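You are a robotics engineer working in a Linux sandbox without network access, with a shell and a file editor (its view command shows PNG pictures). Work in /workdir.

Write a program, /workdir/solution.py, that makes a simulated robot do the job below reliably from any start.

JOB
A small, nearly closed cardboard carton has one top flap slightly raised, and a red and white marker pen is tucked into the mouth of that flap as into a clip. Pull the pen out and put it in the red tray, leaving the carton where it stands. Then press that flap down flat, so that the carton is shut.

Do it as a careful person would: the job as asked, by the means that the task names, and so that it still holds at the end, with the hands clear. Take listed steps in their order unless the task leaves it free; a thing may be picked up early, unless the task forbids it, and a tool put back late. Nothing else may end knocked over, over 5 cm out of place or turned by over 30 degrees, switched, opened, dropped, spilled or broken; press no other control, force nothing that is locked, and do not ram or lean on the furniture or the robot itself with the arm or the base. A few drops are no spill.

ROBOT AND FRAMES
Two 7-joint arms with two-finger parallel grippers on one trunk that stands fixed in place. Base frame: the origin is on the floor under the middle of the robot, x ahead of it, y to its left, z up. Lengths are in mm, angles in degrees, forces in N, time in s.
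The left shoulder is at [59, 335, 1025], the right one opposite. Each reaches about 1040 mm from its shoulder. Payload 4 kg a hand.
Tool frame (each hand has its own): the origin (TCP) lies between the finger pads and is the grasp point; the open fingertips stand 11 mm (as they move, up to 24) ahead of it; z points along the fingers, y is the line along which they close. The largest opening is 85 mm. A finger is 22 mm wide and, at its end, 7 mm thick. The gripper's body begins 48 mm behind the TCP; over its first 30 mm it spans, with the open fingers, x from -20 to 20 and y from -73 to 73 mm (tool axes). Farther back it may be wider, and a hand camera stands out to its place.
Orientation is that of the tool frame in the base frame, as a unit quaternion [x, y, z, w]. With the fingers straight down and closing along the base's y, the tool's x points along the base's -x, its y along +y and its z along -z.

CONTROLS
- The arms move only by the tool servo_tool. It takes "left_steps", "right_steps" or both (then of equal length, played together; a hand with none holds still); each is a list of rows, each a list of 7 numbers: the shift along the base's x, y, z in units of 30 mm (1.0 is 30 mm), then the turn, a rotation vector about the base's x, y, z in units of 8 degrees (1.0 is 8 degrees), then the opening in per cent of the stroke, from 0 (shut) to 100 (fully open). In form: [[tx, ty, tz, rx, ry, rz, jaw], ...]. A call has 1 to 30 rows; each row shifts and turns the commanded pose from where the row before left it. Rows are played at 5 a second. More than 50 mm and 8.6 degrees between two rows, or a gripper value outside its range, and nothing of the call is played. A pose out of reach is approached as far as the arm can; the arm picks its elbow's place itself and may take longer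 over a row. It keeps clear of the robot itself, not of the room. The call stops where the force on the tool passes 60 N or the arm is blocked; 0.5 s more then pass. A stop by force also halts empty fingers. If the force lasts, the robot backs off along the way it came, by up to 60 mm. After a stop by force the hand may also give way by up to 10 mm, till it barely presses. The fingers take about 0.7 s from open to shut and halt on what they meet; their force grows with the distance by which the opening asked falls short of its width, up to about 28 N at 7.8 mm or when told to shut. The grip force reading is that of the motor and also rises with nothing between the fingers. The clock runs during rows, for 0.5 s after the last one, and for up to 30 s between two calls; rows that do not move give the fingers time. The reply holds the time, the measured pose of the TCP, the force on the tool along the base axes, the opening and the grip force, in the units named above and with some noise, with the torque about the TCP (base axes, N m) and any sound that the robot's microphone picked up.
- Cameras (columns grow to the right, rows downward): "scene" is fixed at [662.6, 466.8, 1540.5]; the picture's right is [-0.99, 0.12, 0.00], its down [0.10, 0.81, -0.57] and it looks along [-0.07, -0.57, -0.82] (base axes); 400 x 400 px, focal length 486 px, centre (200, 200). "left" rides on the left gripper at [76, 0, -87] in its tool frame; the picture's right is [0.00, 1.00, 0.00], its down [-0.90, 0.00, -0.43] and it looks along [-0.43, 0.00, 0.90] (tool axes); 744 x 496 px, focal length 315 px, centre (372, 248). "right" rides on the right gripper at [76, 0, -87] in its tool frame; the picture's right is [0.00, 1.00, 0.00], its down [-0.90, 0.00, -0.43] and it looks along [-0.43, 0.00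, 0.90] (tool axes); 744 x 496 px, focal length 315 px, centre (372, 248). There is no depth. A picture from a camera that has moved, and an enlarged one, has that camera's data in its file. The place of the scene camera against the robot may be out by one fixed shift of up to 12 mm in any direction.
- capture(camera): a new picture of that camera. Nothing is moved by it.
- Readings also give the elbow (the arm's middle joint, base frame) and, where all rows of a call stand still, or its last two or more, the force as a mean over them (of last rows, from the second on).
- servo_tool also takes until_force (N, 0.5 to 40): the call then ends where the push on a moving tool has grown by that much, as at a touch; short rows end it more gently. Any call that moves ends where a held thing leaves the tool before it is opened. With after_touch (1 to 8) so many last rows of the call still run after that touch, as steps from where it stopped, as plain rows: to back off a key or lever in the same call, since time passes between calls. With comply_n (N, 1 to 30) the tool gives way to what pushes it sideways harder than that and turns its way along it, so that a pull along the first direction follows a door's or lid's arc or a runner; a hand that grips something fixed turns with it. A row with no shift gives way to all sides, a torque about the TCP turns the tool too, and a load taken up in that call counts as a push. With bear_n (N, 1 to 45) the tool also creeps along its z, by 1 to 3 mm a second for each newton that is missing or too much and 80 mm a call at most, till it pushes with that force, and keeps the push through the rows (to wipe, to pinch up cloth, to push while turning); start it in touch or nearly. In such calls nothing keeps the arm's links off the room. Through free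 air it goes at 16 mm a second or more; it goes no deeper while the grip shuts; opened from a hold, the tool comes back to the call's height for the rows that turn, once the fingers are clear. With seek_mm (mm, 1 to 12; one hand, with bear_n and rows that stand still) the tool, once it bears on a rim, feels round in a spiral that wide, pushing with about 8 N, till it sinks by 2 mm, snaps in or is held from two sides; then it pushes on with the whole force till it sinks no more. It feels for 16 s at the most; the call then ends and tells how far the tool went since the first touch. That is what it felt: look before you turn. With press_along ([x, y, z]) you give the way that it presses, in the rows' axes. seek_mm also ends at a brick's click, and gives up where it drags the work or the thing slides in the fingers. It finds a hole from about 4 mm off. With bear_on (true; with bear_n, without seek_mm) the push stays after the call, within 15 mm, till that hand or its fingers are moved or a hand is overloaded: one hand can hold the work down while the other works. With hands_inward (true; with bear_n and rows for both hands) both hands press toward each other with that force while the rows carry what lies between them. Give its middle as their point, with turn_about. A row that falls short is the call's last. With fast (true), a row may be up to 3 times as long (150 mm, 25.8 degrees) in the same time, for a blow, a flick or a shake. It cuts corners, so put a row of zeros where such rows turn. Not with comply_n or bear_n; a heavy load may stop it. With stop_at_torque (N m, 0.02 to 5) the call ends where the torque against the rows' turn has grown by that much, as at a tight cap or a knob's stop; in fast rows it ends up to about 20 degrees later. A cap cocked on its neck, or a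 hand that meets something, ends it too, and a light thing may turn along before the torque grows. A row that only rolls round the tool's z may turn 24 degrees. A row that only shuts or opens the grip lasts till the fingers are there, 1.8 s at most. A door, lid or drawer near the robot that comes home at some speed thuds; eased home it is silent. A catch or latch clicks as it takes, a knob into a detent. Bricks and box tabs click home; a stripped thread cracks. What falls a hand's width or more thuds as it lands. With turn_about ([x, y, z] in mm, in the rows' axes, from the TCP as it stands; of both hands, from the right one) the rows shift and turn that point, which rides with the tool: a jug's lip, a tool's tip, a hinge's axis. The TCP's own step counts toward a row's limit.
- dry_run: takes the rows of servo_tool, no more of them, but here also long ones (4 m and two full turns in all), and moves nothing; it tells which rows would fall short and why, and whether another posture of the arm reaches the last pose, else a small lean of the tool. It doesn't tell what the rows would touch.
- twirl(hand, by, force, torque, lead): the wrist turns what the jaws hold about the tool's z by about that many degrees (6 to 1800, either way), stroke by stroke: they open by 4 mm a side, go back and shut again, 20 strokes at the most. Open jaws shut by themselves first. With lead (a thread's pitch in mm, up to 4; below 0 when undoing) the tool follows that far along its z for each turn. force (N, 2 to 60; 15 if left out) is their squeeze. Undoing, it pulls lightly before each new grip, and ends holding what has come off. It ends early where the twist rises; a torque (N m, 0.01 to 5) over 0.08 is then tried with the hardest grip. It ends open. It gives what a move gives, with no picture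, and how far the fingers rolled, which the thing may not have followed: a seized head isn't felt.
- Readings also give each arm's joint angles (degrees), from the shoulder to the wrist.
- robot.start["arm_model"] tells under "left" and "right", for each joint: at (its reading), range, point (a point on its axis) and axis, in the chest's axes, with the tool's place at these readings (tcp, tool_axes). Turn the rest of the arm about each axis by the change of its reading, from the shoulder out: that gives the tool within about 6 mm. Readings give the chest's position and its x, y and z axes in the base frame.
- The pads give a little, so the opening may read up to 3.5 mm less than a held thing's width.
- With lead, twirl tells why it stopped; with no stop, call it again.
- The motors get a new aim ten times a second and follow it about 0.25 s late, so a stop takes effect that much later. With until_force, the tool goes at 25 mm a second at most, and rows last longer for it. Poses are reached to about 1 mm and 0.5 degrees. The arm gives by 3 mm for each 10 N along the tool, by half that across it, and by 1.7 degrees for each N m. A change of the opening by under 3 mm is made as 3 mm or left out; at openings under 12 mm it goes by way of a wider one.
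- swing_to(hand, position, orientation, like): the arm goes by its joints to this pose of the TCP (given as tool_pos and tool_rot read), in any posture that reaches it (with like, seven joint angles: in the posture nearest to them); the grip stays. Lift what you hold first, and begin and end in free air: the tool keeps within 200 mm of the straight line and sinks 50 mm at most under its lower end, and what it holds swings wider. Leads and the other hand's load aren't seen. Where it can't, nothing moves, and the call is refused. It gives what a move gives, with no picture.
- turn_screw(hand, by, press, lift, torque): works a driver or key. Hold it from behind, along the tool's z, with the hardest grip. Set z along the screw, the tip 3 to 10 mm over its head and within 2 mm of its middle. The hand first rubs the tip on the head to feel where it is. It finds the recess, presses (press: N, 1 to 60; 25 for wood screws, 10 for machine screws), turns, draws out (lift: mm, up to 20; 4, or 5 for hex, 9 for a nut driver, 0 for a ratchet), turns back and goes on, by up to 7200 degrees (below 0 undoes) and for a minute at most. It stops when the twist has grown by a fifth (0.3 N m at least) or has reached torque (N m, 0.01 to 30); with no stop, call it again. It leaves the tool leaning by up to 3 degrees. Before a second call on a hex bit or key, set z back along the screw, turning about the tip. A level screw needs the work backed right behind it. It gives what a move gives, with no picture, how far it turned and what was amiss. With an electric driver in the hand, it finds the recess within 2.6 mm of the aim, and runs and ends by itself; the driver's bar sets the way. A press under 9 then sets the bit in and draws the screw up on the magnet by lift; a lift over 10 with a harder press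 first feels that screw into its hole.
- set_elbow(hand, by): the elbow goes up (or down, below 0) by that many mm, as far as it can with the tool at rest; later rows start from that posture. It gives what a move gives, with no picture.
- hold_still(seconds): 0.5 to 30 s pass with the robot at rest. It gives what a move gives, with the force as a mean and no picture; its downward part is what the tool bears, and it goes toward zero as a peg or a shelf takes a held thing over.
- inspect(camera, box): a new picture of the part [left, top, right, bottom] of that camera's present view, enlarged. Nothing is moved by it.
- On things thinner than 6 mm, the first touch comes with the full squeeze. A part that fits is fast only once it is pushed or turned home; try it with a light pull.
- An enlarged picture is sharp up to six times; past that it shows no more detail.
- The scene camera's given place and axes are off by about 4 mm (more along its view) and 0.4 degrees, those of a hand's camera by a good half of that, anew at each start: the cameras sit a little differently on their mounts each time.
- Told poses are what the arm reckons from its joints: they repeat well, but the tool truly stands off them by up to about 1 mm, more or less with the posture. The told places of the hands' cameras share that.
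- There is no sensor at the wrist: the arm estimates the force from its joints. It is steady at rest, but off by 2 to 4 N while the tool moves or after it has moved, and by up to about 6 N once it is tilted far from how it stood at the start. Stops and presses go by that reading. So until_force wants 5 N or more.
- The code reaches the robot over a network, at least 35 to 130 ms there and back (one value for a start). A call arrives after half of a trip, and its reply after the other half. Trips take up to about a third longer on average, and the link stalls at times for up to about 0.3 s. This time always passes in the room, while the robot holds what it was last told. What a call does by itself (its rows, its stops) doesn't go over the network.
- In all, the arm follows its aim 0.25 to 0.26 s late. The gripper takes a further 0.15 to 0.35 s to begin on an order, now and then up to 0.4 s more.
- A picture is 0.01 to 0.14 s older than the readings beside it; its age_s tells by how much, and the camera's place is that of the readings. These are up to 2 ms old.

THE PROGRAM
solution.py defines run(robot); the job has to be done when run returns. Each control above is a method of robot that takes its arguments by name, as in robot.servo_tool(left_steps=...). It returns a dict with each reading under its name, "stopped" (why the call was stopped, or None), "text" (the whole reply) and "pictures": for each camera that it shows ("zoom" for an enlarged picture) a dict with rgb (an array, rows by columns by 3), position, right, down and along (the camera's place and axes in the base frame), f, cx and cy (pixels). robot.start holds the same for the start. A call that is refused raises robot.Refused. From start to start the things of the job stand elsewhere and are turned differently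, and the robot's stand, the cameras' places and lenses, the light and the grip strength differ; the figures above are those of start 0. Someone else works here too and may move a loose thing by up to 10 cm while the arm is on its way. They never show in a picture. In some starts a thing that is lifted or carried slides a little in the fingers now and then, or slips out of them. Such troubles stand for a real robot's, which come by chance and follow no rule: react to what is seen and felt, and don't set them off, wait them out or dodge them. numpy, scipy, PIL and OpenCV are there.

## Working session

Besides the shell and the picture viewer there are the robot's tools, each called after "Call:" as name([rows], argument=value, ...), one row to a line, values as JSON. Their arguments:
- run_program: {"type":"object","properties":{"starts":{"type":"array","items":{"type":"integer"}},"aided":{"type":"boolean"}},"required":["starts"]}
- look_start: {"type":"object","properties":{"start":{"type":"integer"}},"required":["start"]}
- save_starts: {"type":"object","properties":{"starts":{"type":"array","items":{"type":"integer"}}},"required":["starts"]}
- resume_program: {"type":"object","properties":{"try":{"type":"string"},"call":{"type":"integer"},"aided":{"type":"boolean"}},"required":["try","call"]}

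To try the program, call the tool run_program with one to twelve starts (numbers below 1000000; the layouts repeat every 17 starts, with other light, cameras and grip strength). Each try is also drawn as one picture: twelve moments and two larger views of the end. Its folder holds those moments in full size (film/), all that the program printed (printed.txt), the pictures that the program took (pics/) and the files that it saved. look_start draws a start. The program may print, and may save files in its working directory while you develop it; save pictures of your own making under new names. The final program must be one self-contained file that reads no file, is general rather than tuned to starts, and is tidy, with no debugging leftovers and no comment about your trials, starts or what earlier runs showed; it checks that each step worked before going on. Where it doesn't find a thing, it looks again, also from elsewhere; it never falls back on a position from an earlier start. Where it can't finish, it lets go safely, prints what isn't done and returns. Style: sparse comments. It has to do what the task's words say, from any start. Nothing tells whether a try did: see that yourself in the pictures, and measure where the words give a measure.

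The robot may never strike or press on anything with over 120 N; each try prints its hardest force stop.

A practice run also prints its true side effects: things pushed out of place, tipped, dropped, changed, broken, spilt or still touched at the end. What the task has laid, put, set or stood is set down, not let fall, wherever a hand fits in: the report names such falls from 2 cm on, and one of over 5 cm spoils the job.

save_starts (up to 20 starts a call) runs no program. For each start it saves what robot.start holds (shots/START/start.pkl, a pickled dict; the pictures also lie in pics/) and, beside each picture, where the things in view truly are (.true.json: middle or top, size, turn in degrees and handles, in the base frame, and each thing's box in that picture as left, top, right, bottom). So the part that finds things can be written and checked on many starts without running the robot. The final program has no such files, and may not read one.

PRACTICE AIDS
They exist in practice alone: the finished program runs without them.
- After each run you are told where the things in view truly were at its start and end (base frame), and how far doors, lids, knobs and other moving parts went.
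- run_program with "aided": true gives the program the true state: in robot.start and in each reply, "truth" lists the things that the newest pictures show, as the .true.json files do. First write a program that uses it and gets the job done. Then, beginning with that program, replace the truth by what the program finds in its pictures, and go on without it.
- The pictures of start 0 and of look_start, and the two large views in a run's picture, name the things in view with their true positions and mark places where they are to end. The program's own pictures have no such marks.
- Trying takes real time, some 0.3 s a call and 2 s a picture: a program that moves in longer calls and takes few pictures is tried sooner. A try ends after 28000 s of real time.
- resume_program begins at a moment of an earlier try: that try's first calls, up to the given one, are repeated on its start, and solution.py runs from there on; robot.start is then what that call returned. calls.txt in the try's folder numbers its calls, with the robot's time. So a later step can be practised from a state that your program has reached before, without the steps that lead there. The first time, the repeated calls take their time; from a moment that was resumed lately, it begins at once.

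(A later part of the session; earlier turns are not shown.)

```bash
cd /workdir && sed -n 331,640p clean.py
```

```text
    return np.r_[p, lean * np.sin(np.radians(heading)), -lean * np.cos(np.radians(heading)), heading]


class Arms:
    WRIST_BACK, WRIST_REACH, WRIST_TWIST = 309.0, 726.0, 150.0

    def __init__(self, robot):
        self.robot, self.now = robot, robot.start
        self.opening = {h: self.width(h) for h in HANDS}
        self.shoulder, self.spin = {}, {}
        for h in HANDS:
            model = robot.start["arm_model"][h]
            self.shoulder[h] = self.now["chest position"] + np.dot(model["point"][1], self.now["chest axes"])
            self.spin[h] = np.sign(np.dot(model["axis"][6], model["tool_axes"][2]))

    def pose(self, h):
        return np.array(self.now[h + "_tool_pos"], float), Rot.from_quat(self.now[h + "_tool_rot"]).as_matrix()

    def width(self, h):
        return float(self.now[h + "_grip_width"])

    def holds_pen(self, h):
        return self.opening[h] == 0 and 10 < self.width(h) < 24

    def bearing(self, h, p):
        d = p[..., :3] - self.shoulder[h]
        return np.degrees(np.arctan2(d[..., 1], d[..., 0]))

    def stance(self, h, p, R, twist=0.0):
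        """A pose as a stance, its heading counted so that the last joint never has to wrap."""
        axis = np.cross(-UP, R[..., 2])
        sine = np.linalg.norm(axis, axis=-1, keepdims=True)
        lean = axis / np.maximum(sine, 1e-9) * np.arctan2(sine, -R[..., 2:, 2])
        x = Rot.from_rotvec(-lean).apply(R[..., 0])
        middle = self.bearing(h, p) + twist
        heading = middle + wrap(np.degrees(np.arctan2(x[..., 1], x[..., 0])) - middle)
        return np.concatenate([p, np.degrees(lean[..., :2]), heading[..., None]], -1)

    def here(self, h):
        return self.stance(h, *self.pose(h), -self.spin[h] * self.now[h + "_joint angles"][6])

    def spare_reach(self, h, p, R):
        wrist = np.linalg.norm(p - self.WRIST_BACK * R[..., 2] - self.shoulder[h], axis=-1)
        twist = np.abs(self.stance(h, p, R)[..., 5] - self.bearing(h, p))
        return np.minimum(self.WRIST_REACH - wrist, self.WRIST_TWIST - twist)

    def play(self, h, rows, **guard):
        for i in range(0, len(rows), 30):
            steps = [[*map(float, row), min(self.opening[h] / 0.85, 100.0)] for row in rows[i:i + 30]]
            self.now = self.robot.servo_tool(**{h + "_steps": steps}, **guard)
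            if self.now["stopped"]:
                return

    def follow(self, h, path, step=40.0, slack=4.0, **guard):
        """Go through a list of stances; raise Setback on ending over slack from the last."""
        at, rows = self.here(h), []
        for goal in path:
            d = goal - at
            if rows and np.abs(d).max() < 0.01:
                continue
            n = int(max(np.linalg.norm(d[:3]) / step, np.linalg.norm(d[3:]) / 7.0)) + 1
            R = attitude(np.linspace(at, goal, n + 1))
            turns = Rot.from_matrix(R[1:] @ np.swapaxes(R[:-1], 1, 2)).as_rotvec(degrees=True)
            rows += [np.r_[d[:3] / n / 30, turn / 8] for turn in turns]
            at = goal
        self.play(h, rows, **guard)
        if np.linalg.norm(self.here(h) - at) > slack:
            raise Setback(f"the {h} hand stopped short ({self.now['stopped'] or 'out of reach'})")

    def shift(self, h, by, **options):
        self.follow(h, [self.here(h) + np.r_[by, 0, 0, 0]], **options)

    def set_opening(self, h, opening):
        self.opening[h] = opening
        self.play(h, [np.zeros(6)])


# A hold is [place along the pen, depth behind the fingertips, slant toward the tail, flip, roll about the pen].
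CAP_HOLDS = grid(range(-72, -55), (8, 10, 12), [32], [0], range(-32, 33, 4))
HANDOVER_HOLDS = grid([PEN_BALANCE], range(7, 13), [-25], [0], range(-36, 37, 3))
LOOSE_HOLDS = grid(PEN_BALANCE + np.arange(-14, 15, 7), (3, 4, 5, 6, 7, 9, 12), range(-40, 41, 10), (0, 180),
                   range(-35, 36, 5))
END_HOLDS = grid(np.outer((-1, 1), (30, 42, 54, 60, 66, 72)).ravel(), (4, 6, 9, 12), range(-40, 41, 20), (0, 180),
                 range(-30, 31, 10))
PUSH_ENDS = grid([54], (3, 5, 7), (-20, 0), (0, 180), range(-40, 41, 5))
WIDE_OPEN, GRASP_OPENING, RELEASE_OPENING = 85.0, 36.0, 28.0
PEN_AXIS = grid(np.linspace(-64, 64, 64), [0], [0])
PEN_POINTS = grid(np.linspace(-PEN_HALF, PEN_HALF, 19), (-1, 0, 1), (-1, 0, 1))
PEN_POINTS[:, 1:] *= 9.0 / np.maximum(np.linalg.norm(PEN_POINTS[:, 1:], axis=1, keepdims=True), 1)


def hand_poses(pen, holds):
    axes = axes_of(pen)
    angles = np.stack([holds[..., 4], 180 - holds[..., 2], holds[..., 3]], -1)
    R = axes @ Rot.from_euler("XYZ", angles, degrees=True).as_matrix()
    return pen[..., :3] + holds[..., :1] * axes[..., 0] - (tip_reach(17) - holds[..., 1:2]) * R[..., 2], R


def held_pen(p, R, hold):
    """The pen's pose for a hand pose and a hold."""
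    offset, turn = hand_poses(np.zeros(5), hold)
    axes = R @ turn.T
    x = axes[:, 0]
    return np.r_[p - axes @ offset, np.degrees([np.arctan2(x[1], x[0]), -np.arcsin(x[2])])]


def hand_points(p, R, opening):
    """Points on the gripper, its camera and its wrist, with the fingers both open and on the pen."""
    corners = finger_sections(opening).reshape(-1, 2, 2, 3)
    tips = np.vstack([finger_sections(width)[:, 0] for width in (opening, min(opening, 17))]).reshape(-1, 2, 2, 3)
    points = [np.linspace(corners[:, 0], corners[:, 1], 3), np.linspace(tips[:, 0], tips[:, 1], 9),
              grid((55, 100), (-25, 25), (-75, -125)), grid((-40, 40), (-40, 40), (-110, -160))]
    return p[..., None, :] + np.vstack([part.reshape(-1, 3) for part in points]) @ np.swapaxes(R, -1, -2)


def outside(*gaps):
    """Signed distance to a solid, from the distances to its faces."""
    gaps = np.array(gaps)
    return np.linalg.norm(np.maximum(gaps, 0), axis=0) + np.minimum(gaps.max(0), 0)


def beyond_tray(x, y):
    return outside(np.abs(x) - TRAY[0] + TRAY_CORNER, np.abs(y) - TRAY[1] + TRAY_CORNER) - TRAY_CORNER


def tray_clearance(points, tray):
    x, y, z = np.moveaxis(to_local(tray, points), -1, 0)
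    beyond = beyond_tray(x, y)
    wall = outside(np.abs(beyond + TRAY_WALL / 2) - TRAY_WALL / 2, z - TRAY[2])
    return np.minimum(wall, outside(beyond, z - TRAY_WALL)).min(-1)


def carton_clearance(points, carton):
    x, y, z = np.moveaxis(to_local(carton, points), -1, 0)
    rise = np.radians(FLAP_RISE)
    over_flap = (y - CARTON[1]) * np.sin(rise) + (z - CARTON[2]) * np.cos(rise)
    flap = outside(np.abs(x) - CARTON[0] + 1, flap_point(FLAP_WIDTH, FLAP_RISE)[1] - y, y - CARTON[1], over_flap)
    return np.minimum(flap, outside(np.abs(x) - CARTON[0], np.abs(y) - CARTON[1], z - CARTON[2])).min(-1)


SIDE = {"left": 1, "right": -1}
OTHER = {"left": "right", "right": "left"}
VIEWPOINTS = [(700, 215, 1010), (590, 160, 1050), (700, 360, 1080), (770, 160, 1060)]
PARKING = (520, 330, 1080)
WORKSPACE = np.array([750.0, 0.0]), 600.0
TOUCH = 8.0
SHUT_SEAM = 1.3


class Job:
    def __init__(self, robot):
        self.robot, self.arms = robot, Arms(robot)
        self.eye_shifts = {h: [] for h in HANDS}
        self.views, self.viewed_at, self.viewpoints = [], None, itertools.cycle(VIEWPOINTS)
        self.pen = self.tray = self.carton = self.carrier = self.hold = None
        self.to_do = ["the pen is not in the tray", "the flap is not shut"]

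    # Seeing

    def calibrate(self, h, picture):
        shift, share = camera_shift(picture, *self.arms.pose(h), self.arms.width(h))
        if share > 0.75:
            self.eye_shifts[h].append(shift)

    def view(self, h, picture):
        view = View(picture, self.arms.pose(h)[1] @ np.median(self.eye_shifts[h] or [np.zeros(3)], axis=0))
        for hand in HANDS:
            view.hide_gripper(*self.arms.pose(hand), self.arms.width(hand))
        return view

    def look(self):
        """Both hand cameras' views, taken anew whenever an arm has moved."""
        if self.viewed_at is not self.arms.now:
            self.views, self.viewed_at = [], self.arms.now
            for h in HANDS:
                picture = self.robot.capture(camera=h)["pictures"][h]
                if self.arms.width(h) > 80 and len(self.eye_shifts[h]) < 3:
                    self.calibrate(h, picture)
                self.views.append(self.view(h, picture))
        return self.views

    def locate(self, name, refine, guesses, least, doubt=lambda pose: 0):
        """Follow a thing from where it last was, or else search for it; tell whether it was seen."""
        merit = lambda found: found[1] - doubt(found[0])
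        last = getattr(self, name)
        fits = [] if last is None else [refine(self.look(), last)]
        if not fits or merit(fits[0]) < 0.8:
            fits += [refine(self.look(), guess) for guess in guesses()]
        pose, share = max(fits, key=merit, default=(None, 0))
        if share >= least:
            setattr(self, name, pose)
        return share >= least

    def table(self):
        return TABLE_GUESS if self.tray is None else self.tray[2]

    def see_tray(self):
        guesses = lambda: box_guesses(self.look(), "red", TRAY, *WORKSPACE, self.table(), range(0, 180, 6))
        return self.locate("tray", fit_tray, guesses, 0.65)

    def see_carton(self):
        first = self.carton is None
        near, radius = (self.pen, 50) if first else (self.carton, 130)
        headings = near[3] + np.arange(-36, 37, 6)
        guesses = lambda: box_guesses(self.look(), "brown", CARTON, near, radius, self.table(), headings)
        seen = self.locate("carton", fit_carton, guesses, 0.55)
        # The tucked pen lies on the flat flap, so the raised one's hinge is across from it.
        if seen and first and to_local(self.carton, self.pen[:3])[1] > 0:
            self.carton[3] += 180
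        return seen

    def pen_doubt(self, pen):
        """A pen at rest neither floats nor sinks into things; this also tells its ends apart in the red tray."""
        if self.carton is None:
            return 0
        halves = self.clearance(to_base(pen, PEN_AXIS).reshape(2, -1, 3))
        return 0.04 * np.clip(max(4.5 - halves.min(), halves.max() - 15), 0, 6) + 0.003 * abs(pen[4])

    def see_pen(self):
        guesses = lambda: pen_guesses(self.look(), *WORKSPACE, self.table())
        return self.locate("pen", fit_pen, guesses, 0.5, self.pen_doubt)

    def find(self, name):
        """See a thing from where the hands are, or else from one viewpoint after another."""
        see = {"pen": self.see_pen, "tray": self.see_tray, "carton": self.see_carton}[name]
        if see():
            return
        for _ in VIEWPOINTS:
            self.change_view()
            if see():
                return
        raise GiveUp(f"the {name} is nowhere in sight")

    def survey(self):
        for h in HANDS:
            self.calibrate(h, self.robot.start["pictures"][h])
        self.change_view()
        for name in ("tray", "pen", "carton"):
            self.find(name)

    # Moving

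    def clearance(self, points):
        """Least distance of each set of points from the table, the carton and the tray."""
        table = points[..., 2].min(-1) - min(self.carton[2], self.tray[2])
        return np.min([table, carton_clearance(points, self.carton), tray_clearance(points, self.tray)], axis=0)

    def travel(self, h, goal, opening=None):
        """Go to a stance, rising on the way no more than it takes to clear the carton and the tray."""
        start = self.arms.here(h)
        path = np.linspace(start, goal, int(np.linalg.norm(goal - start) / 25) + 2)
        if h != self.carrier and opening is not None:
            self.arms.opening[h] = opening
        lifts = np.zeros(len(path))
        if self.carton is not None:
            R = attitude(path)
            points = hand_points(path[:, :3], R, max(self.arms.width(h), self.arms.opening[h]))
            if h == self.carrier:
                pens = [held_pen(*pose, self.hold) for pose in zip(path[:, :3], R)]
                points = np.concatenate([points, to_base(np.array(pens), PEN_POINTS)], axis=1)
            for _ in range(20):
                lifts += 6 * (self.clearance(points + lifts[:, None, None] * UP) < 10)
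        path[:, 2] += np.lib.stride_tricks.sliding_window_view(np.pad(lifts, 1), 3).max(1)
        self.arms.follow(h, [*path, goal])

    def station(self, h, place):
        self.travel(h, facing(np.multiply(place, (1, SIDE[h], 1)), 0, 30), WIDE_OPEN)

    def change_view(self):
        """Send the hands to the next viewpoint and its mirror image, the one farther out first."""
        place = next(self.viewpoints)
        for h in sorted(HANDS, key=lambda h: -SIDE[h] * self.arms.pose(h)[0][1]):
            self.station(h, place)

    def watch(self, h, thing, heading):
        way = np.array([np.cos(np.radians(heading)), np.sin(np.radians(heading)), 0])
        self.travel(h, facing(thing[:3] - 95 * way + 145 * UP, heading, 38), WIDE_OPEN)

    def back_off(self, h):
        self.arms.shift(h, -50 * self.arms.pose(h)[1][:, 2], step=20, slack=np.inf)

    def let_go(self, h):
        self.arms.set_opening(h, max(RELEASE_OPENING, self.arms.opening[h]))
        if h == self.carrier:
            self.carrier = None
        self.back_off(h)

    def recover(self):
        """After a setback, draw back every hand that isn't carrying the pen."""
        if self.carrier and not self.arms.holds_pen(self.carrier):
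            self.carrier = None
        for h in HANDS:
            if h != self.carrier and self.arms.opening[h] < WIDE_OPEN:
                self.let_go(h)

    def withdraw(self):
        if self.carrier:
            down = (self.table() - self.arms.pose(self.carrier)[0][2]) * UP
            self.arms.shift(self.carrier, down, step=5, slack=np.inf, until_force=TOUCH)
            self.carrier = None
        self.recover()
        for h in HANDS:
            self.arms.shift(h, 40 * UP, slack=np.inf)

    # Planning

    def rate_holds(self, h, pen, holds, opening):
        """Deep, upright holds with room and reach to spare score high; impossible ones score -inf."""
        p, R = hand_poses(pen, holds)
        reach = np.minimum(self.arms.spare_reach(h, p, R), self.arms.spare_reach(h, p + 30 * UP, R))
```

```bash
cd /workdir && sed -n 641,930p clean.py
```

```text
        ok = (reach > 0) & (R[:, 2, 2] < -0.55)
        room = np.zeros(len(holds))
        room[ok] = self.clearance(hand_points(p[ok], R[ok], opening))
        lean = np.degrees(np.arccos(np.minimum(-R[:, 2, 2], 1)))
        score = holds[:, 1] - 0.3 * np.abs(holds[:, 0] - PEN_BALANCE) - 0.05 * lean + R[:, 2, 0]
        return np.where(room > 1.2, score + 0.8 * np.minimum(room, 4.5) + 0.08 * np.minimum(reach, 15), -np.inf)

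    def best_hold(self, h, pen, holds, opening=GRASP_OPENING):
        score = self.rate_holds(h, pen, holds, opening)
        return holds[score.argmax()] if np.isfinite(score.max()) else None

    def plan_release(self, h, hold, spots):
        """Best score and hand pose for laying the pen flat on one of the spots."""
        rolls = np.arange(-35, 36, 5)
        pens, holds = np.repeat(spots, len(rolls), axis=0), np.tile(hold, (len(spots) * len(rolls), 1))
        holds[:, 4] = np.tile(rolls, len(spots))
        p, R = hand_poses(pens, holds)
        points = np.concatenate([hand_points(p, R, RELEASE_OPENING), to_base(pens, PEN_POINTS)], axis=1)
        lift = pens[:, 2] + 2.0 - points[..., 2].min(1)
        p = p + lift[:, None] * UP
        reach = np.minimum(self.arms.spare_reach(h, p, R), self.arms.spare_reach(h, p + 45 * UP, R))
        room = np.zeros(len(p))
        room[reach > 0] = self.clearance((points + (lift[:, None, None] + 9) * UP)[reach > 0])
        turn = np.abs(self.arms.stance(h, p, R)[:, 5] - self.arms.here(h)[5])
        score = np.minimum(room, 9) - 0.7 * lift + 0.15 * np.minimum(reach, 15) - 0.015 * turn
        score[room < 4] = -np.inf
        return score.max(), p[score.argmax()], R[score.argmax()]

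    def tray_spots(self):
        return turned(self.tray[None] + [0, 0, TRAY_WALL, 0, 0], grid((0, 180), range(-30, 31, 6)).sum(1))

    def table_spots(self):
        """Places on the table between the carton and the tray, where the other hand can take over."""
        return turned(np.linspace(self.carton, self.tray, 7)[2:-2] * [1, 1, 1, 0, 0], range(0, 360, 20))

    # Moving the pen

    def stand_off(self, h, pen, hold):
        p, R = hand_poses(pen, hold)
        self.travel(h, self.arms.stance(h, p - 65 * R[:, 2], R), GRASP_OPENING)

    def aim(self, h, holds, opening=GRASP_OPENING):
        """From the stand-off, measure the pen afresh and choose the hold."""
        pen, share = fit_pen(self.look(), self.pen)
        if share < 0.5 or np.linalg.norm(pen - self.pen) > 20:
            raise Setback("the pen is not where it was")
        self.pen = pen
        hold = self.best_hold(h, self.pen, holds, opening)
        if hold is None:
            raise Setback("there is no room for the fingers")
        return hold

    def close_in(self, h, hold):
        p, R = hand_poses(self.pen, hold)
        self.arms.follow(h, [self.arms.stance(h, p - back * R[:, 2], R) for back in (45, 20)], step=20)
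        self.arms.follow(h, [self.arms.stance(h, p, R)], step=5, until_force=TOUCH)

    def grasp(self, h, holds):
        hold = self.aim(h, holds)
        self.close_in(h, hold)
        self.arms.set_opening(h, 0)
        if not self.arms.holds_pen(h):
            raise Setback("the fingers missed the pen")
        return hold

    def drawn_out(self):
        """The pen's poses when pulled out onto the flat flap and then tilted up on its tail."""
        sideways = min(-0.62 * CARTON[1] - to_local(self.carton, self.pen[:3])[1], 0)
        flat = self.pen + np.r_[sideways * axes_of(self.carton)[:, 1] + UP, 0, 0]
        poses = flat + np.outer((0, 6, 12, 18), [0, 0, 0, 0, 1])
        poses[:, :3] += (axes_of(flat) - axes_of(poses)) @ [PEN_HALF, 0, -PEN_RADIUS]
        return poses

    def pull_out(self):
        """Pull the pen out by its overhanging cap and pass it to the other hand, which takes its middle."""
        giver = "right" if axes_of(self.pen)[1, 0] > 0 else "left"
        taker, raised = OTHER[giver], self.drawn_out()[-1]
        holds = CAP_HOLDS[self.arms.spare_reach(giver, *hand_poses(raised, CAP_HOLDS)) > 0]
        give = self.best_hold(giver, self.pen, holds) if len(holds) else None
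        take = self.best_hold(taker, raised, HANDOVER_HOLDS)
        if give is None or take is None:
            return False
        self.stand_off(giver, self.pen, give)
        self.stand_off(taker, raised, take)
        self.see_carton()
        give = self.grasp(giver, holds)
        poses = self.drawn_out()
        path = [self.arms.stance(giver, *hand_poses(pose, give)) for pose in poses]
        self.arms.follow(giver, path[:1], step=5, until_force=2 * TOUCH)
        try:
            self.arms.follow(giver, path[1:], step=15)
            self.pen = poses[-1]
            hold = self.grasp(taker, HANDOVER_HOLDS)
            if not self.arms.holds_pen(giver):
                raise Setback("the pen slipped during the hand-over")
        except Setback:
            self.let_go(taker)
            if self.arms.holds_pen(giver):
                self.arms.follow(giver, path[-2::-1], step=5, slack=np.inf, until_force=TOUCH)
            self.pen = poses[0]
            raise
        self.hold, self.carrier = hold, taker
        self.let_go(giver)
        return True

    def line_up(self, holds, opening=GRASP_OPENING, bonus=lambda h, hold: 0):
        """Bring the better hand to its stand-off; return it and the holds open to it there, if any."""
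        options = []
        for h in HANDS:
            score = self.rate_holds(h, self.pen, holds, opening)
            for kind in np.unique(holds[np.isfinite(score), 2:4], axis=0):
                alike = (holds[:, 2:4] == kind).all(1)
                best = np.where(alike, score, -np.inf).argmax()
                options.append((score[best] + bonus(h, holds[best]), h, holds[best], holds[alike]))
        if not options:
            return None, None
        _, h, hold, alike = max(options, key=lambda option: option[0])
        self.station(OTHER[h], PARKING)
        self.stand_off(h, self.pen, hold)
        return h, alike

    def pick_up(self):
        """Take a loose pen by its middle, if possible in a way that also reaches into the tray."""
        suits_tray = lambda h, hold: 0.3 * max(self.plan_release(h, hold, self.tray_spots())[0], -50)
        h, holds = self.line_up(LOOSE_HOLDS, bonus=suits_tray)
        if h is None:
            return False
        self.hold, self.carrier = self.grasp(h, holds), h
        return True

    def drag_clear(self):
        """Slide a hemmed-in pen sideways by a free end."""
        h, holds = self.line_up(END_HOLDS)
        if h is None:
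            return False
        self.grasp(h, holds)
        if self.pen_on_carton():
            by = self.drawn_out()[0, :3] - self.pen[:3]
        else:
            ways = np.outer((-30, 30), axes_of(self.pen)[:, 1]) + UP
            by = ways[self.clearance(to_base(self.pen, PEN_AXIS) + ways[:, None] / 2 + 15 * UP).argmax()]
        self.arms.shift(h, by, step=5, until_force=2 * TOUCH)
        self.let_go(h)
        return True

    def push_along(self):
        """Push the pen's tail with the shut fingertips, so that its cap sticks out."""
        h, holds = self.line_up(PUSH_ENDS, opening=0)
        if h is None:
            return False
        end = self.aim(h, holds, opening=0)
        self.arms.set_opening(h, 0)
        self.close_in(h, np.r_[PEN_HALF + 17, end[1:]])
        self.arms.follow(h, [self.arms.stance(h, *hand_poses(self.pen, end))], step=4, until_force=TOUCH)
        self.back_off(h)
        return True

    def pen_on_carton(self):
        x, y, z = to_local(self.carton, self.pen[:3])
        return abs(x) < CARTON[0] and abs(y) < CARTON[1] and z > CARTON[2]

    def take_pen(self):
        """Get the pen into a hand, or else make it easier to get at."""
        lengthwise = abs(np.sin(np.radians(self.pen[3] - self.carton[3]))) < 0.2
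        if (self.pen_on_carton() and lengthwise and self.pull_out()) or self.pick_up():
            return
        if not (self.drag_clear() or self.push_along()):
            raise Setback("neither hand can get at the pen")
        self.change_view()

    def deliver(self):
        """Carry the pen low, see the tray afresh from above it, and set the pen down."""
        h = self.carrier
        for approach in range(4):
            score, p, R = self.plan_release(h, self.hold, self.tray_spots())
            if score == -np.inf:
                score, p, R = self.plan_release(h, self.hold, self.table_spots())
            if score == -np.inf:
                raise GiveUp("the tray is out of reach")
            hover = self.arms.stance(h, p + (TRAY[2] + 9) * UP, R)
            if approach and np.linalg.norm(hover - self.arms.here(h)) < 20:
                break
            self.travel(h, hover)
            self.find("tray")
        else:
            raise Setback("the hand did not settle over the tray")
        if not self.arms.holds_pen(h):
            raise Setback("the pen slipped out of the fingers")
        self.arms.follow(h, [hover, self.arms.stance(h, p + 12 * UP, R)], step=15)
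        self.arms.follow(h, [self.arms.stance(h, p, R)], step=3, slack=7, until_force=TOUCH)
        self.pen = held_pen(*self.arms.pose(h), self.hold)
        self.let_go(h)
        self.watch(h, self.pen, self.arms.bearing(h, self.pen) / 2)

    def pen_in_tray(self):
        x, y, z = to_local(self.tray, to_base(self.pen, grid((-60, 60), [0], [0]))).T
        return bool((beyond_tray(x, y) < -TRAY_WALL).all() and (z < TRAY[2]).all())

    def move_pen(self):
        if self.carrier is None:
            self.find("tray")
            self.find("pen")
            if self.pen_in_tray():
                return True
            self.see_carton()
            self.take_pen()
        if self.carrier:
            self.deliver()
        return False

    # Shutting the flap

    def seam_width(self, h):
        """Width of the dark band between the top flaps, which a raised flap shows from the front."""
        top = to_base(self.carton, grid((-70, 70), (-46, 46), CARTON[2:]))
        view = self.look()[HANDS.index(h)]
        pixels = np.clip(view.project(top), 0, view.hidden.shape[::-1])
        box = [int(v) for v in (*pixels.min(0), *pixels.max(0))]
        view = self.view(h, self.robot.inspect(camera=h, box=box)["pictures"]["zoom"])
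        across = np.arange(-30, 35, 0.2)
        points = to_base(self.carton, grid(range(-20, 21, 2), across, CARTON[2:]))
        light = view.sample("light", view.project(points)).reshape(-1, len(across))
        if np.isnan(light).mean() > 0.1:
            raise Setback("the seam is out of sight")
        dark = light < 0.7 * np.nanmedian(light, axis=1, keepdims=True)
        return 0.2 * np.median(dark.sum(1))

    def press_flap(self, h):
        spot = to_base(self.carton, flap_point(0.7 * FLAP_WIDTH, 0)[None])[0]
        for lean in range(15, 51, 5):
            R = attitude(facing(spot, self.carton[3] + 90, lean))
            p = spot - R @ [-11, 0, tip_reach(0)]
            if self.arms.spare_reach(h, p + 50 * UP, R) > 8:
                break
        self.travel(h, self.arms.stance(h, p + 45 * UP, R), 0)
        self.arms.follow(h, [self.arms.stance(h, p + 22 * UP, R)], step=15)
        self.arms.follow(h, [self.arms.stance(h, p - 8 * UP, R)], step=1.5, slack=14, until_force=TOUCH)
        self.arms.play(h, [np.zeros(6)] * 3)
        self.arms.shift(h, 45 * UP, step=10, slack=14)

    def shut_flap(self):
        h = min(HANDS, key=lambda h: np.linalg.norm(self.carton[:3] - self.arms.shoulder[h]))
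        self.station(OTHER[h], PARKING)
        self.watch(h, self.carton, wrap(self.carton[3] + 90))
        before = self.carton
        self.find("carton")
        if np.linalg.norm(self.carton - before) > 20:
            return False
        if self.seam_width(h) < SHUT_SEAM:
            return True
        self.press_flap(h)
        return False

    def persist(self, step, tries):
        """Repeat a look-then-act step until it finds its part of the job done."""
        unsure = False
        for _ in range(tries):
            try:
                if unsure and not self.carrier:
                    self.change_view()
                unsure = False
                if step():
                    self.to_do.pop(0)
                    return
            except Setback as setback:
                print(f"Trying again: {setback}.")
                self.recover()
                unsure = True
        raise GiveUp("too many tries failed")


def run(robot):
    job = Job(robot)
    try:
        job.survey()
        job.persist(job.move_pen, 12)
        job.persist(job.shut_flap, 6)
        print("Done: the pen is in the tray and the flap is shut.")
    except (GiveUp, Setback, robot.Refused) as reason:
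        print(f"Not done: {' and '.join(job.to_do)}, because {reason}.")
    job.withdraw()
```

Call:
run_program(starts=[101,102,103,104,105,106,107,108,109], aided=false)

```text
start 101: the program ran to its end; ended at 86 s after 48 calls; force stops 0; side effects: none; picture: runs/016_start101/film.png
truly, at the start (base frame, mm): marker pen middle [713.0, -93.0, 845.0], turned -90.0 degrees; red reject tray top [756.0, 326.0, 783.0], turned 124.0 degrees; screw carton back flap middle [744.0, -70.0, 845.0], turned to -65.0 degrees (shut -90.0, open 0.0); screw carton front flap middle [698.0, -70.0, 835.0], turned to -90.0 degrees (shut -90.0, open 5.0); screw carton right flap middle [720.0, -115.0, 832.0], turned to -90.0 degrees (shut -90.0, open 13.0); screw carton left flap middle [720.0, -25.0, 832.0], turned to -90.0 degrees (shut -90.0, open 0.0); screw carton middle [720.0, -70.0, 807.0], turned -90.0 degrees
truly, at the end (base frame, mm): marker pen middle [755.0, 328.0, 792.0], turned -86.0 degrees; red reject tray top [756.0, 326.0, 783.0], turned 124.0 degrees; screw carton back flap middle [742.0, -70.0, 835.0], turned to -90.0 degrees (shut -90.0, open 0.0); screw carton front flap middle [698.0, -70.0, 835.0], turned to -90.0 degrees (shut -90.0, open 5.0); screw carton right flap middle [720.0, -115.0, 832.0], turned to -90.0 degrees (shut -90.0, open 13.0); screw carton left flap middle [720.0, -24.0, 832.0], turned to -90.0 degrees (shut -90.0, open 0.0); screw carton middle [720.0, -70.0, 807.0], turned -90.0 degrees; screw middle [737.0, -89.0, 786.0], turned -78.0 degrees; cable gland middle [916.0, -192.0, 792.0], turned 125.0 degrees; cross-head screwdriver middle [920.0, 184.0, 792.0], turned -96.0 degrees; screw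 middle [910.0, -270.0, 785.0], turned -87.0 degrees; screw middle [920.0, -258.0, 785.0], turned 158.0 degrees; red reject tray middle [756.0, 326.0, 795.0], turned 124.0 degrees; screw middle [930.0, -280.0, 785.0], turned -2.0 degrees; screw middle [908.0, -313.0, 785.0], turned 88.0 degrees; socket box middle [990.0, -200.0, 804.0], turned -87.0 degrees
truly, parts that move: screw carton back flap turns from -90 (shut) to 0 (open) degrees: -65 at the start, -90 to -65 on the way, -90 at the end; screw carton front flap turns from -90 (shut) to 5 (open) degrees: -90 at the start, -90 to -90 on the way, -90 at the end; screw carton right flap turns from -90 (shut) to 13 (open) degrees: -90 at the start, -90 to -90 on the way, -90 at the end; screw carton left flap turns from -90 (shut) to 0 (open) degrees: -90 at the start, -90 to -90 on the way, -90 at the end; socket lid turns from 0 (shut) to 115 (open) degrees: -0 at the start, -0 to -0 on the way, -0 at the end; gland carton front flap turns from -90 (shut) to 11 (open) degrees: 11 at the start, 11 to 11 on the way, 11 at the end; gasket carton front flap turns from -90 (shut) to 8 (open) degrees: 8 at the start, 8 to 8 on the way, 8 at the end; gland carton right flap turns from -90 (shut) to 0 (open) degrees: -3 at the start, -3 to -3 on the way, -3 at the end
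Done: the pen is in the tray and the flap is shut.

start 102: the program ran to its end; ended at 83 s after 48 calls; force stops 0; side effects: none; picture: runs/016_start102/film.png
truly, at the start (base frame, mm): marker pen middle [763.0, -143.0, 845.0], turned -90.0 degrees; red reject tray top [795.0, 145.0, 783.0], turned 106.0 degrees; screw carton back flap middle [794.0, -120.0, 845.0], turned to -65.0 degrees (shut -90.0, open 0.0); screw carton front flap middle [748.0, -120.0, 835.0], turned to -90.0 degrees (shut -90.0, open 5.0); screw carton right flap middle [770.0, -165.0, 832.0], turned to -90.0 degrees (shut -90.0, open 13.0); screw carton left flap middle [770.0, -75.0, 832.0], turned to -90.0 degrees (shut -90.0, open 0.0); screw carton middle [770.0, -120.0, 807.0], turned -90.0 degrees; red reject tray middle [795.0, 145.0, 795.0], turned 106.0 degrees
truly, at the end (base frame, mm): marker pen middle [795.0, 145.0, 792.0], turned -75.0 degrees; red reject tray top [795.0, 145.0, 783.0], turned 106.0 degrees; screw carton back flap middle [792.0, -120.0, 835.0], turned to -90.0 degrees (shut -90.0, open 0.0); screw carton front flap middle [748.0, -120.0, 835.0], turned to -90.0 degrees (shut -90.0, open 5.0); screw carton right flap middle [770.0, -165.0, 832.0], turned to -90.0 degrees (shut -90.0, open 13.0); screw carton left flap middle [770.0, -74.0, 832.0], turned to -90.0 degrees (shut -90.0, open 0.0); screw carton middle [770.0, -120.0, 807.0], turned -90.0 degrees; red reject tray middle [795.0, 145.0, 795.0], turned 106.0 degrees; cable gland middle [966.0, -242.0, 792.0], turned 125.0 degrees; cross-head screwdriver middle [970.0, 134.0, 792.0], turned -96.0 degrees; screw middle [960.0, -320.0, 785.0], turned -87.0 degrees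; screw middle [970.0, -308.0, 785.0], turned 158.0 degrees; screw middle [980.0, -330.0, 785.0], turned -2.0 degrees; screw middle [958.0, -363.0, 785.0], turned 88.0 degrees; socket box middle [1040.0, -250.0, 804.0], turned -87.0 degrees; grey parts tray middle [1005.0, -320.0, 787.0], turned -90.0 degrees
truly, parts that move: screw carton back flap turns from -90 (shut) to 0 (open) degrees: -65 at the start, -90 to -65 on the way, -90 at the end; screw carton front flap turns from -90 (shut) to 5 (open) degrees: -90 at the start, -90 to -90 on the way, -90 at the end; screw carton right flap turns from -90 (shut) to 13 (open) degrees: -90 at the start, -90 to -90 on the way, -90 at the end; screw carton left flap turns from -90 (shut) to 0 (open) degrees: -90 at the start, -90 to -90 on the way, -90 at the end; socket lid turns from 0 (shut) to 115 (open) degrees: -0 at the start, -0 to -0 on the way, -0 at the end; gasket carton front flap turns from -90 (shut) to 8 (open) degrees: 8 at the start, 8 to 8 on the way, 8 at the end; gland carton front flap turns from -90 (shut) to 11 (open) degrees: 11 at the start, 11 to 11 on the way, 11 at the end; gland carton right flap turns from -90 (shut) to 0 (open) degrees: -3 at the start, -3 to -3 on the way, -3 at the end
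Done: the pen is in the tray and the flap is shut.

start 103: the program ran to its end; ended at 83 s after 48 calls; force stops 0; side effects: none; picture: runs/016_start103/film.png
truly, at the start (base frame, mm): marker pen middle [763.0, -143.0, 845.0], turned -90.0 degrees; red reject tray top [821.0, 59.0, 783.0], turned -148.0 degrees; screw carton back flap middle [794.0, -120.0, 845.0], turned to -65.0 degrees (shut -90.0, open 0.0); screw carton front flap middle [748.0, -120.0, 835.0], turned to -90.0 degrees (shut -90.0, open 5.0)
truly, at the end (base frame, mm): marker pen middle [819.0, 56.0, 792.0], turned 1.0 degrees; red reject tray top [821.0, 59.0, 783.0], turned -148.0 degrees; screw carton back flap middle [792.0, -120.0, 835.0], turned to -90.0 degrees (shut -90.0, open 0.0); screw carton front flap middle [748.0, -120.0, 835.0], turned to -90.0 degrees (shut -90.0, open 5.0); screw carton right flap middle [770.0, -165.0, 832.0], turned to -90.0 degrees (shut -90.0, open 13.0); screw carton left flap middle [770.0, -74.0, 832.0], turned to -90.0 degrees (shut -90.0, open 0.0); screw carton middle [770.0, -120.0, 807.0], turned -90.0 degrees; screw middle [787.0, -139.0, 786.0], turned -78.0 degrees; red reject tray middle [821.0, 59.0, 795.0], turned -148.0 degrees; cable gland middle [966.0, -242.0, 792.0], turned 125.0 degrees; cross-head screwdriver middle [970.0, 134.0, 792.0], turned -96.0 degrees; screw middle [960.0, -320.0, 785.0], turned -87.0 degrees; screw middle [970.0, -308.0, 785.0], turned 158.0 degrees; screw middle [980.0, -330.0, 785.0], turned -2.0 degrees; screw middle [958.0, -363.0, 785.0], turned 88.0 degrees; socket box middle [1040.0, -250.0, 804.0], turned -87.0 degrees
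truly, parts that move: screw carton back flap turns from -90 (shut) to 0 (open) degrees: -65 at the start, -90 to -65 on the way, -90 at the end; screw carton front flap turns from -90 (shut) to 5 (open) degrees: -90 at the start, -90 to -90 on the way, -90 at the end; screw carton right flap turns from -90 (shut) to 13 (open) degrees: -90 at the start, -90 to -90 on the way, -90 at the end; screw carton left flap turns from -90 (shut) to 0 (open) degrees: -90 at the start, -90 to -90 on the way, -90 at the end; socket lid turns from 0 (shut) to 115 (open) degrees: -0 at the start, -0 to -0 on the way, -0 at the end; gasket carton front flap turns from -90 (shut) to 8 (open) degrees: 8 at the start, 8 to 8 on the way, 8 at the end; gasket carton right flap turns from -90 (shut) to 0 (open) degrees: 0 at the start, 0 to 0 on the way, 0 at the end; gasket carton left flap turns from -90 (shut) to 0 (open) degrees: -15 at the start, -15 to -15 on the way, -15 at the end
Done: the pen is in the tray and the flap is shut.

start 104: the program ran to its end; ended at 81 s after 48 calls; force stops 0; side effects: none; picture: runs/016_start104/film.png
truly, at the start (base frame, mm): marker pen middle [813.0, -143.0, 845.0], turned -90.0 degrees; red reject tray top [796.0, 179.0, 783.0], turned 169.0 degrees; screw carton back flap middle [844.0, -120.0, 845.0], turned to -65.0 degrees (shut -90.0, open 0.0); screw carton front flap middle [798.0, -120.0, 835.0], turned to -90.0 degrees (shut -90.0, open 5.0); screw carton right flap middle [820.0, -165.0, 832.0], turned to -90.0 degrees (shut -90.0, open 13.0); screw carton left flap middle [820.0, -75.0, 832.0], turned to -90.0 degrees (shut -90.0, open 0.0)
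truly, at the end (base frame, mm): marker pen middle [792.0, 178.0, 792.0], turned -42.0 degrees; red reject tray top [796.0, 179.0, 783.0], turned 169.0 degrees; screw carton back flap middle [842.0, -120.0, 835.0], turned to -90.0 degrees (shut -90.0, open 0.0); screw carton front flap middle [798.0, -120.0, 835.0], turned to -90.0 degrees (shut -90.0, open 5.0); screw carton right flap middle [820.0, -165.0, 832.0], turned to -90.0 degrees (shut -90.0, open 13.0); screw carton left flap middle [820.0, -74.0, 832.0], turned to -90.0 degrees (shut -90.0, open 0.0); screw carton middle [820.0, -120.0, 807.0], turned -90.0 degrees; screw middle [837.0, -139.0, 786.0], turned -78.0 degrees; red reject tray middle [796.0, 179.0, 795.0], turned 169.0 degrees; cable gland middle [1016.0, -242.0, 792.0], turned 125.0 degrees; cross-head screwdriver middle [1020.0, 134.0, 792.0], turned -96.0 degrees; screw middle [1010.0, -320.0, 785.0], turned -87.0 degrees; screw middle [1020.0, -308.0, 785.0], turned 158.0 degrees; screw middle [1030.0, -330.0, 785.0], turned -2.0 degrees; screw middle [1008.0, -363.0, 785.0], turned 88.0 degrees; socket box middle [1090.0, -250.0, 804.0], turned -87.0 degrees
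truly, parts that move: screw carton back flap turns from -90 (shut) to 0 (open) degrees: -65 at the start, -90 to -65 on the way, -90 at the end; screw carton front flap turns from -90 (shut) to 5 (open) degrees: -90 at the start, -90 to -90 on the way, -90 at the end; screw carton right flap turns from -90 (shut) to 13 (open) degrees: -90 at the start, -90 to -90 on the way, -90 at the end; screw carton left flap turns from -90 (shut) to 0 (open) degrees: -90 at the start, -90 to -90 on the way, -90 at the end; parts scale tare button slides from 0 (shut) to 2 (open) mm: -0 at the start, -0 to -0 on the way, -0 at the end; socket lid turns from 0 (shut) to 115 (open) degrees: -0 at the start, -0 to -0 on the way, -0 at the end; gland carton front flap turns from -90 (shut) to 11 (open) degrees: 11 at the start, 11 to 11 on the way, 11 at the end; gasket carton front flap turns from -90 (shut) to 8 (open) degrees: 8 at the start, 8 to 8 on the way, 8 at the end
Done: the pen is in the tray and the flap is shut.

start 105: the program ran to its end; ended at 114 s after 64 calls; force stops 0; side effects: none; picture: runs/016_start105/film.png
truly, at the start (base frame, mm): marker pen middle [713.0, -143.0, 845.0], turned -90.0 degrees; red reject tray top [725.0, 213.0, 783.0], turned -39.0 degrees; screw carton back flap middle [744.0, -120.0, 845.0], turned to -65.0 degrees (shut -90.0, open 0.0); screw carton front flap middle [698.0, -120.0, 835.0], turned to -90.0 degrees (shut -90.0, open 5.0); screw carton right flap middle [720.0, -165.0, 832.0], turned to -90.0 degrees (shut -90.0, open 13.0); screw carton left flap middle [720.0, -75.0, 832.0], turned to -90.0 degrees (shut -90.0, open 0.0); screw carton middle [720.0, -120.0, 807.0], turned -90.0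 degrees; red reject tray middle [725.0, 213.0, 795.0], turned -39.0 degrees
truly, at the end (base frame, mm): marker pen middle [730.0, 215.0, 793.0], turned -70.0 degrees; red reject tray top [725.0, 213.0, 783.0], turned -39.0 degrees; screw carton back flap middle [742.0, -120.0, 835.0], turned to -90.0 degrees (shut -90.0, open 0.0); screw carton front flap middle [698.0, -120.0, 835.0], turned to -90.0 degrees (shut -90.0, open 5.0); screw carton right flap middle [720.0, -165.0, 832.0], turned to -90.0 degrees (shut -90.0, open 13.0); screw carton left flap middle [720.0, -74.0, 832.0], turned to -90.0 degrees (shut -90.0, open 0.0); screw carton middle [720.0, -120.0, 807.0], turned -90.0 degrees; screw middle [737.0, -139.0, 786.0], turned -78.0 degrees; cable gland middle [916.0, -242.0, 792.0], turned 125.0 degrees; cross-head screwdriver middle [920.0, 134.0, 792.0], turned -96.0 degrees; screw middle [910.0, -320.0, 785.0], turned -87.0 degrees; screw middle [920.0, -308.0, 785.0], turned 158.0 degrees; red reject tray middle [725.0, 213.0, 795.0], turned -39.0 degrees; screw middle [930.0, -330.0, 785.0], turned -2.0 degrees; screw middle [908.0, -363.0, 785.0], turned 88.0 degrees; socket box middle [990.0, -250.0, 804.0], turned -87.0 degrees
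truly, parts that move: screw carton back flap turns from -90 (shut) to 0 (open) degrees: -65 at the start, -90 to -65 on the way, -90 at the end; screw carton front flap turns from -90 (shut) to 5 (open) degrees: -90 at the start, -90 to -90 on the way, -90 at the end; screw carton right flap turns from -90 (shut) to 13 (open) degrees: -90 at the start, -90 to -90 on the way, -90 at the end; screw carton left flap turns from -90 (shut) to 0 (open) degrees: -90 at the start, -90 to -90 on the way, -90 at the end; socket lid turns from 0 (shut) to 115 (open) degrees: -0 at the start, -0 to -0 on the way, -0 at the end; gland carton front flap turns from -90 (shut) to 11 (open) degrees: 11 at the start, 11 to 11 on the way, 11 at the end
Trying again: the left hand stopped short (stopped in row 15 (left hand): the held thing left the tool; the commanded pose is now the measured one).
Done: the pen is in the tray and the flap is shut.

start 106: the program ran to its end; ended at 79 s after 48 calls; force stops 0; side effects: none; picture: runs/016_start106/film.png
truly, at the start (base frame, mm): marker pen middle [813.0, -193.0, 845.0], turned -90.0 degrees; red reject tray top [856.0, 104.0, 783.0], turned 8.0 degrees; screw carton back flap middle [844.0, -170.0, 845.0], turned to -65.0 degrees (shut -90.0, open 0.0)
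truly, at the end (base frame, mm): marker pen middle [855.0, 103.0, 792.0], turned -22.0 degrees; red reject tray top [856.0, 104.0, 783.0], turned 8.0 degrees; screw carton back flap middle [842.0, -170.0, 835.0], turned to -90.0 degrees (shut -90.0, open 0.0); screw carton front flap middle [798.0, -170.0, 835.0], turned to -90.0 degrees (shut -90.0, open 5.0); screw carton left flap middle [820.0, -124.0, 832.0], turned to -90.0 degrees (shut -90.0, open 0.0); screw carton right flap middle [820.0, -215.0, 832.0], turned to -90.0 degrees (shut -90.0, open 13.0); screw carton middle [820.0, -170.0, 807.0], turned -90.0 degrees; screw middle [837.0, -189.0, 786.0], turned -78.0 degrees; red reject tray middle [856.0, 104.0, 795.0], turned 8.0 degrees; cable gland middle [1016.0, -292.0, 792.0], turned 125.0 degrees; cross-head screwdriver middle [1020.0, 84.0, 792.0], turned -96.0 degrees; screw middle [1010.0, -370.0, 785.0], turned -87.0 degrees; screw middle [1020.0, -358.0, 785.0], turned 158.0 degrees; screw middle [1030.0, -380.0, 785.0], turned -2.0 degrees; screw middle [1008.0, -413.0, 785.0], turned 88.0 degrees; socket box middle [1090.0, -300.0, 804.0], turned -87.0 degrees
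truly, parts that move: screw carton back flap turns from -90 (shut) to 0 (open) degrees: -65 at the start, -90 to -65 on the way, -90 at the end; screw carton front flap turns from -90 (shut) to 5 (open) degrees: -90 at the start, -90 to -90 on the way, -90 at the end; screw carton right flap turns from -90 (shut) to 13 (open) degrees: -90 at the start, -90 to -90 on the way, -90 at the end; screw carton left flap turns from -90 (shut) to 0 (open) degrees: -90 at the start, -90 to -90 on the way, -90 at the end; socket lid turns from 0 (shut) to 115 (open) degrees: -0 at the start, -0 to -0 on the way, -0 at the end; gland carton front flap turns from -90 (shut) to 11 (open) degrees: 11 at the start, 11 to 11 on the way, 11 at the end; gasket carton front flap turns from -90 (shut) to 8 (open) degrees: 8 at the start, 8 to 8 on the way, 8 at the end
Done: the pen is in the tray and the flap is shut.

start 107: the program ran to its end; ended at 82 s after 48 calls; force stops 0; side effects: none; picture: runs/016_start107/film.png
truly, at the start (base frame, mm): marker pen middle [763.0, -193.0, 845.0], turned -90.0 degrees; red reject tray top [733.0, 56.0, 783.0], turned 8.0 degrees; screw carton back flap middle [794.0, -170.0, 845.0], turned to -65.0 degrees (shut -90.0, open 0.0); screw carton right flap middle [770.0, -215.0, 832.0], turned to -90.0 degrees (shut -90.0, open 13.0); screw carton front flap middle [748.0, -170.0, 835.0], turned to -90.0 degrees (shut -90.0, open 5.0); screw carton middle [770.0, -170.0, 807.0], turned -90.0 degrees; red reject tray middle [733.0, 56.0, 795.0], turned 8.0 degrees
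truly, at the end (base frame, mm): marker pen middle [732.0, 56.0, 792.0], turned -22.0 degrees; red reject tray top [733.0, 56.0, 783.0], turned 8.0 degrees; screw carton back flap middle [792.0, -169.0, 835.0], turned to -90.0 degrees (shut -90.0, open 0.0); screw carton front flap middle [748.0, -169.0, 835.0], turned to -90.0 degrees (shut -90.0, open 5.0); screw carton right flap middle [770.0, -215.0, 832.0], turned to -90.0 degrees (shut -90.0, open 13.0); screw carton left flap middle [770.0, -124.0, 832.0], turned to -90.0 degrees (shut -90.0, open 0.0); screw carton middle [770.0, -169.0, 807.0], turned -90.0 degrees; screw middle [787.0, -189.0, 786.0], turned -78.0 degrees; red reject tray middle [733.0, 56.0, 795.0], turned 8.0 degrees; cable gland middle [966.0, -292.0, 792.0], turned 125.0 degrees; cross-head screwdriver middle [970.0, 84.0, 792.0], turned -96.0 degrees; screw middle [960.0, -369.0, 785.0], turned -87.0 degrees; screw middle [970.0, -357.0, 785.0], turned 158.0 degrees; screw middle [980.0, -380.0, 785.0], turned -2.0 degrees; screw middle [958.0, -413.0, 785.0], turned 88.0 degrees; socket box middle [1040.0, -300.0, 804.0], turned -87.0 degrees
truly, parts that move: screw carton back flap turns from -90 (shut) to 0 (open) degrees: -65 at the start, -90 to -65 on the way, -90 at the end; screw carton right flap turns from -90 (shut) to 13 (open) degrees: -90 at the start, -90 to -90 on the way, -90 at the end; screw carton front flap turns from -90 (shut) to 5 (open) degrees: -90 at the start, -90 to -90 on the way, -90 at the end; screw carton left flap turns from -90 (shut) to 0 (open) degrees: -90 at the start, -90 to -90 on the way, -90 at the end; socket lid turns from 0 (shut) to 115 (open) degrees: -0 at the start, -0 to -0 on the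 way, -0 at the end; gasket carton front flap turns from -90 (shut) to 8 (open) degrees: 8 at the start, 8 to 8 on the way, 8 at the end; gland carton front flap turns from -90 (shut) to 11 (open) degrees: 11 at the start, 11 to 11 on the way, 11 at the end; gasket carton right flap turns from -90 (shut) to 0 (open) degrees: 0 at the start, 0 to 0 on the way, 0 at the end
Done: the pen is in the tray and the flap is shut.

start 108: the program ran to its end; ended at 90 s after 49 calls; force stops 0; side effects: none; picture: runs/016_start108/film.png
truly, at the start (base frame, mm): marker pen middle [713.0, -93.0, 845.0], turned -90.0 degrees; red reject tray top [766.0, 223.0, 783.0], turned -84.0 degrees; screw carton back flap middle [744.0, -70.0, 845.0], turned to -65.0 degrees (shut -90.0, open 0.0); screw carton right flap middle [720.0, -115.0, 832.0], turned to -90.0 degrees (shut -90.0, open 13.0); screw carton front flap middle [698.0, -70.0, 835.0], turned to -90.0 degrees (shut -90.0, open 5.0); red reject tray middle [766.0, 223.0, 795.0], turned -84.0 degrees; screw carton middle [720.0, -70.0, 807.0], turned -90.0 degrees
truly, at the end (base frame, mm): marker pen middle [763.0, 225.0, 792.0], turned -85.0 degrees; red reject tray top [766.0, 223.0, 783.0], turned -84.0 degrees; screw carton back flap middle [742.0, -70.0, 835.0], turned to -90.0 degrees (shut -90.0, open 0.0); screw carton front flap middle [698.0, -70.0, 835.0], turned to -90.0 degrees (shut -90.0, open 5.0); screw carton right flap middle [720.0, -115.0, 832.0], turned to -90.0 degrees (shut -90.0, open 13.0); screw carton left flap middle [720.0, -24.0, 832.0], turned to -90.0 degrees (shut -90.0, open 0.0); screw carton middle [720.0, -70.0, 807.0], turned -90.0 degrees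; screw middle [737.0, -89.0, 786.0], turned -78.0 degrees; cable gland middle [916.0, -192.0, 792.0], turned 125.0 degrees; red reject tray middle [766.0, 223.0, 795.0], turned -84.0 degrees; cross-head screwdriver middle [920.0, 184.0, 792.0], turned -96.0 degrees; screw middle [910.0, -270.0, 785.0], turned -87.0 degrees; screw middle [920.0, -258.0, 785.0], turned 158.0 degrees; screw middle [930.0, -280.0, 785.0], turned -2.0 degrees; screw middle [908.0, -313.0, 785.0], turned 88.0 degrees; socket box middle [990.0, -200.0, 804.0], turned -87.0 degrees
truly, parts that move: screw carton back flap turns from -90 (shut) to 0 (open) degrees: -65 at the start, -90 to -65 on the way, -90 at the end; screw carton right flap turns from -90 (shut) to 13 (open) degrees: -90 at the start, -90 to -90 on the way, -90 at the end; screw carton front flap turns from -90 (shut) to 5 (open) degrees: -90 at the start, -90 to -90 on the way, -90 at the end; socket lid turns from 0 (shut) to 115 (open) degrees: -0 at the start, -0 to -0 on the way, -0 at the end; socket lid turns from 0 (shut) to 115 (open) degrees: -0 at the start, -0 to -0 on the way, -0 at the end; socket lid turns from 0 (shut) to 115 (open) degrees: -0 at the start, -0 to -0 on the way, -0 at the end; gasket carton front flap turns from -90 (shut) to 8 (open) degrees: 8 at the start, 8 to 8 on the way, 8 at the end; screw carton left flap turns from -90 (shut) to 0 (open) degrees: -90 at the start, -90 to -90 on the way, -90 at the end
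Done: the pen is in the tray and the flap is shut.

start 109: the program ran to its end; ended at 88 s after 49 calls; force stops 0; side effects: none; picture: runs/016_start109/film.png
truly, at the start (base frame, mm): marker pen middle [763.0, -143.0, 845.0], turned -90.0 degrees; red reject tray top [790.0, 195.0, 783.0], turned 123.0 degrees; screw carton back flap middle [794.0, -120.0, 845.0], turned to -65.0 degrees (shut -90.0, open 0.0); red reject tray middle [790.0, 195.0, 795.0], turned 123.0 degrees; screw carton left flap middle [770.0, -75.0, 832.0], turned to -90.0 degrees (shut -90.0, open 0.0); screw carton front flap middle [748.0, -120.0, 835.0], turned to -90.0 degrees (shut -90.0, open 5.0); screw carton middle [770.0, -120.0, 807.0], turned -90.0 degrees; screw carton right flap middle [770.0, -165.0, 832.0], turned to -90.0 degrees (shut -90.0, open 13.0)
truly, at the end (base frame, mm): marker pen middle [788.0, 195.0, 792.0], turned -75.0 degrees; red reject tray top [790.0, 195.0, 783.0], turned 123.0 degrees; screw carton back flap middle [792.0, -120.0, 835.0], turned to -90.0 degrees (shut -90.0, open 0.0); screw carton front flap middle [748.0, -120.0, 835.0], turned to -90.0 degrees (shut -90.0, open 5.0); screw carton right flap middle [770.0, -165.0, 832.0], turned to -90.0 degrees (shut -90.0, open 13.0); screw carton left flap middle [770.0, -75.0, 832.0], turned to -90.0 degrees (shut -90.0, open 0.0); screw carton middle [770.0, -120.0, 807.0], turned -90.0 degrees; screw middle [787.0, -140.0, 786.0], turned -78.0 degrees; cable gland middle [966.0, -242.0, 792.0], turned 125.0 degrees; red reject tray middle [790.0, 195.0, 795.0], turned 123.0 degrees; cross-head screwdriver middle [970.0, 134.0, 792.0], turned -96.0 degrees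; screw middle [960.0, -320.0, 785.0], turned -87.0 degrees; screw middle [970.0, -308.0, 785.0], turned 158.0 degrees; screw middle [980.0, -330.0, 785.0], turned -2.0 degrees; screw middle [958.0, -363.0, 785.0], turned 88.0 degrees; socket box middle [1040.0, -250.0, 804.0], turned -87.0 degrees
truly, parts that move: screw carton back flap turns from -90 (shut) to 0 (open) degrees: -65 at the start, -90 to -65 on the way, -90 at the end; screw carton left flap turns from -90 (shut) to 0 (open) degrees: -90 at the start, -90 to -90 on the way, -90 at the end; screw carton front flap turns from -90 (shut) to 5 (open) degrees: -90 at the start, -90 to -90 on the way, -90 at the end; screw carton right flap turns from -90 (shut) to 13 (open) degrees: -90 at the start, -90 to -90 on the way, -90 at the end; socket lid turns from 0 (shut) to 115 (open) degrees: -0 at the start, -0 to -0 on the way, -0 at the end; socket lid turns from 0 (shut) to 115 (open) degrees: -0 at the start, -0 to -0 on the way, -0 at the end; socket lid turns from 0 (shut) to 115 (open) degrees: -0 at the start, -0 to -0 on the way, -0 at the end; gland carton front flap turns from -90 (shut) to 11 (open) degrees: 11 at the start, 11 to 11 on the way, 11 at the end
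Done: the pen is in the tray and the flap is shut.
```

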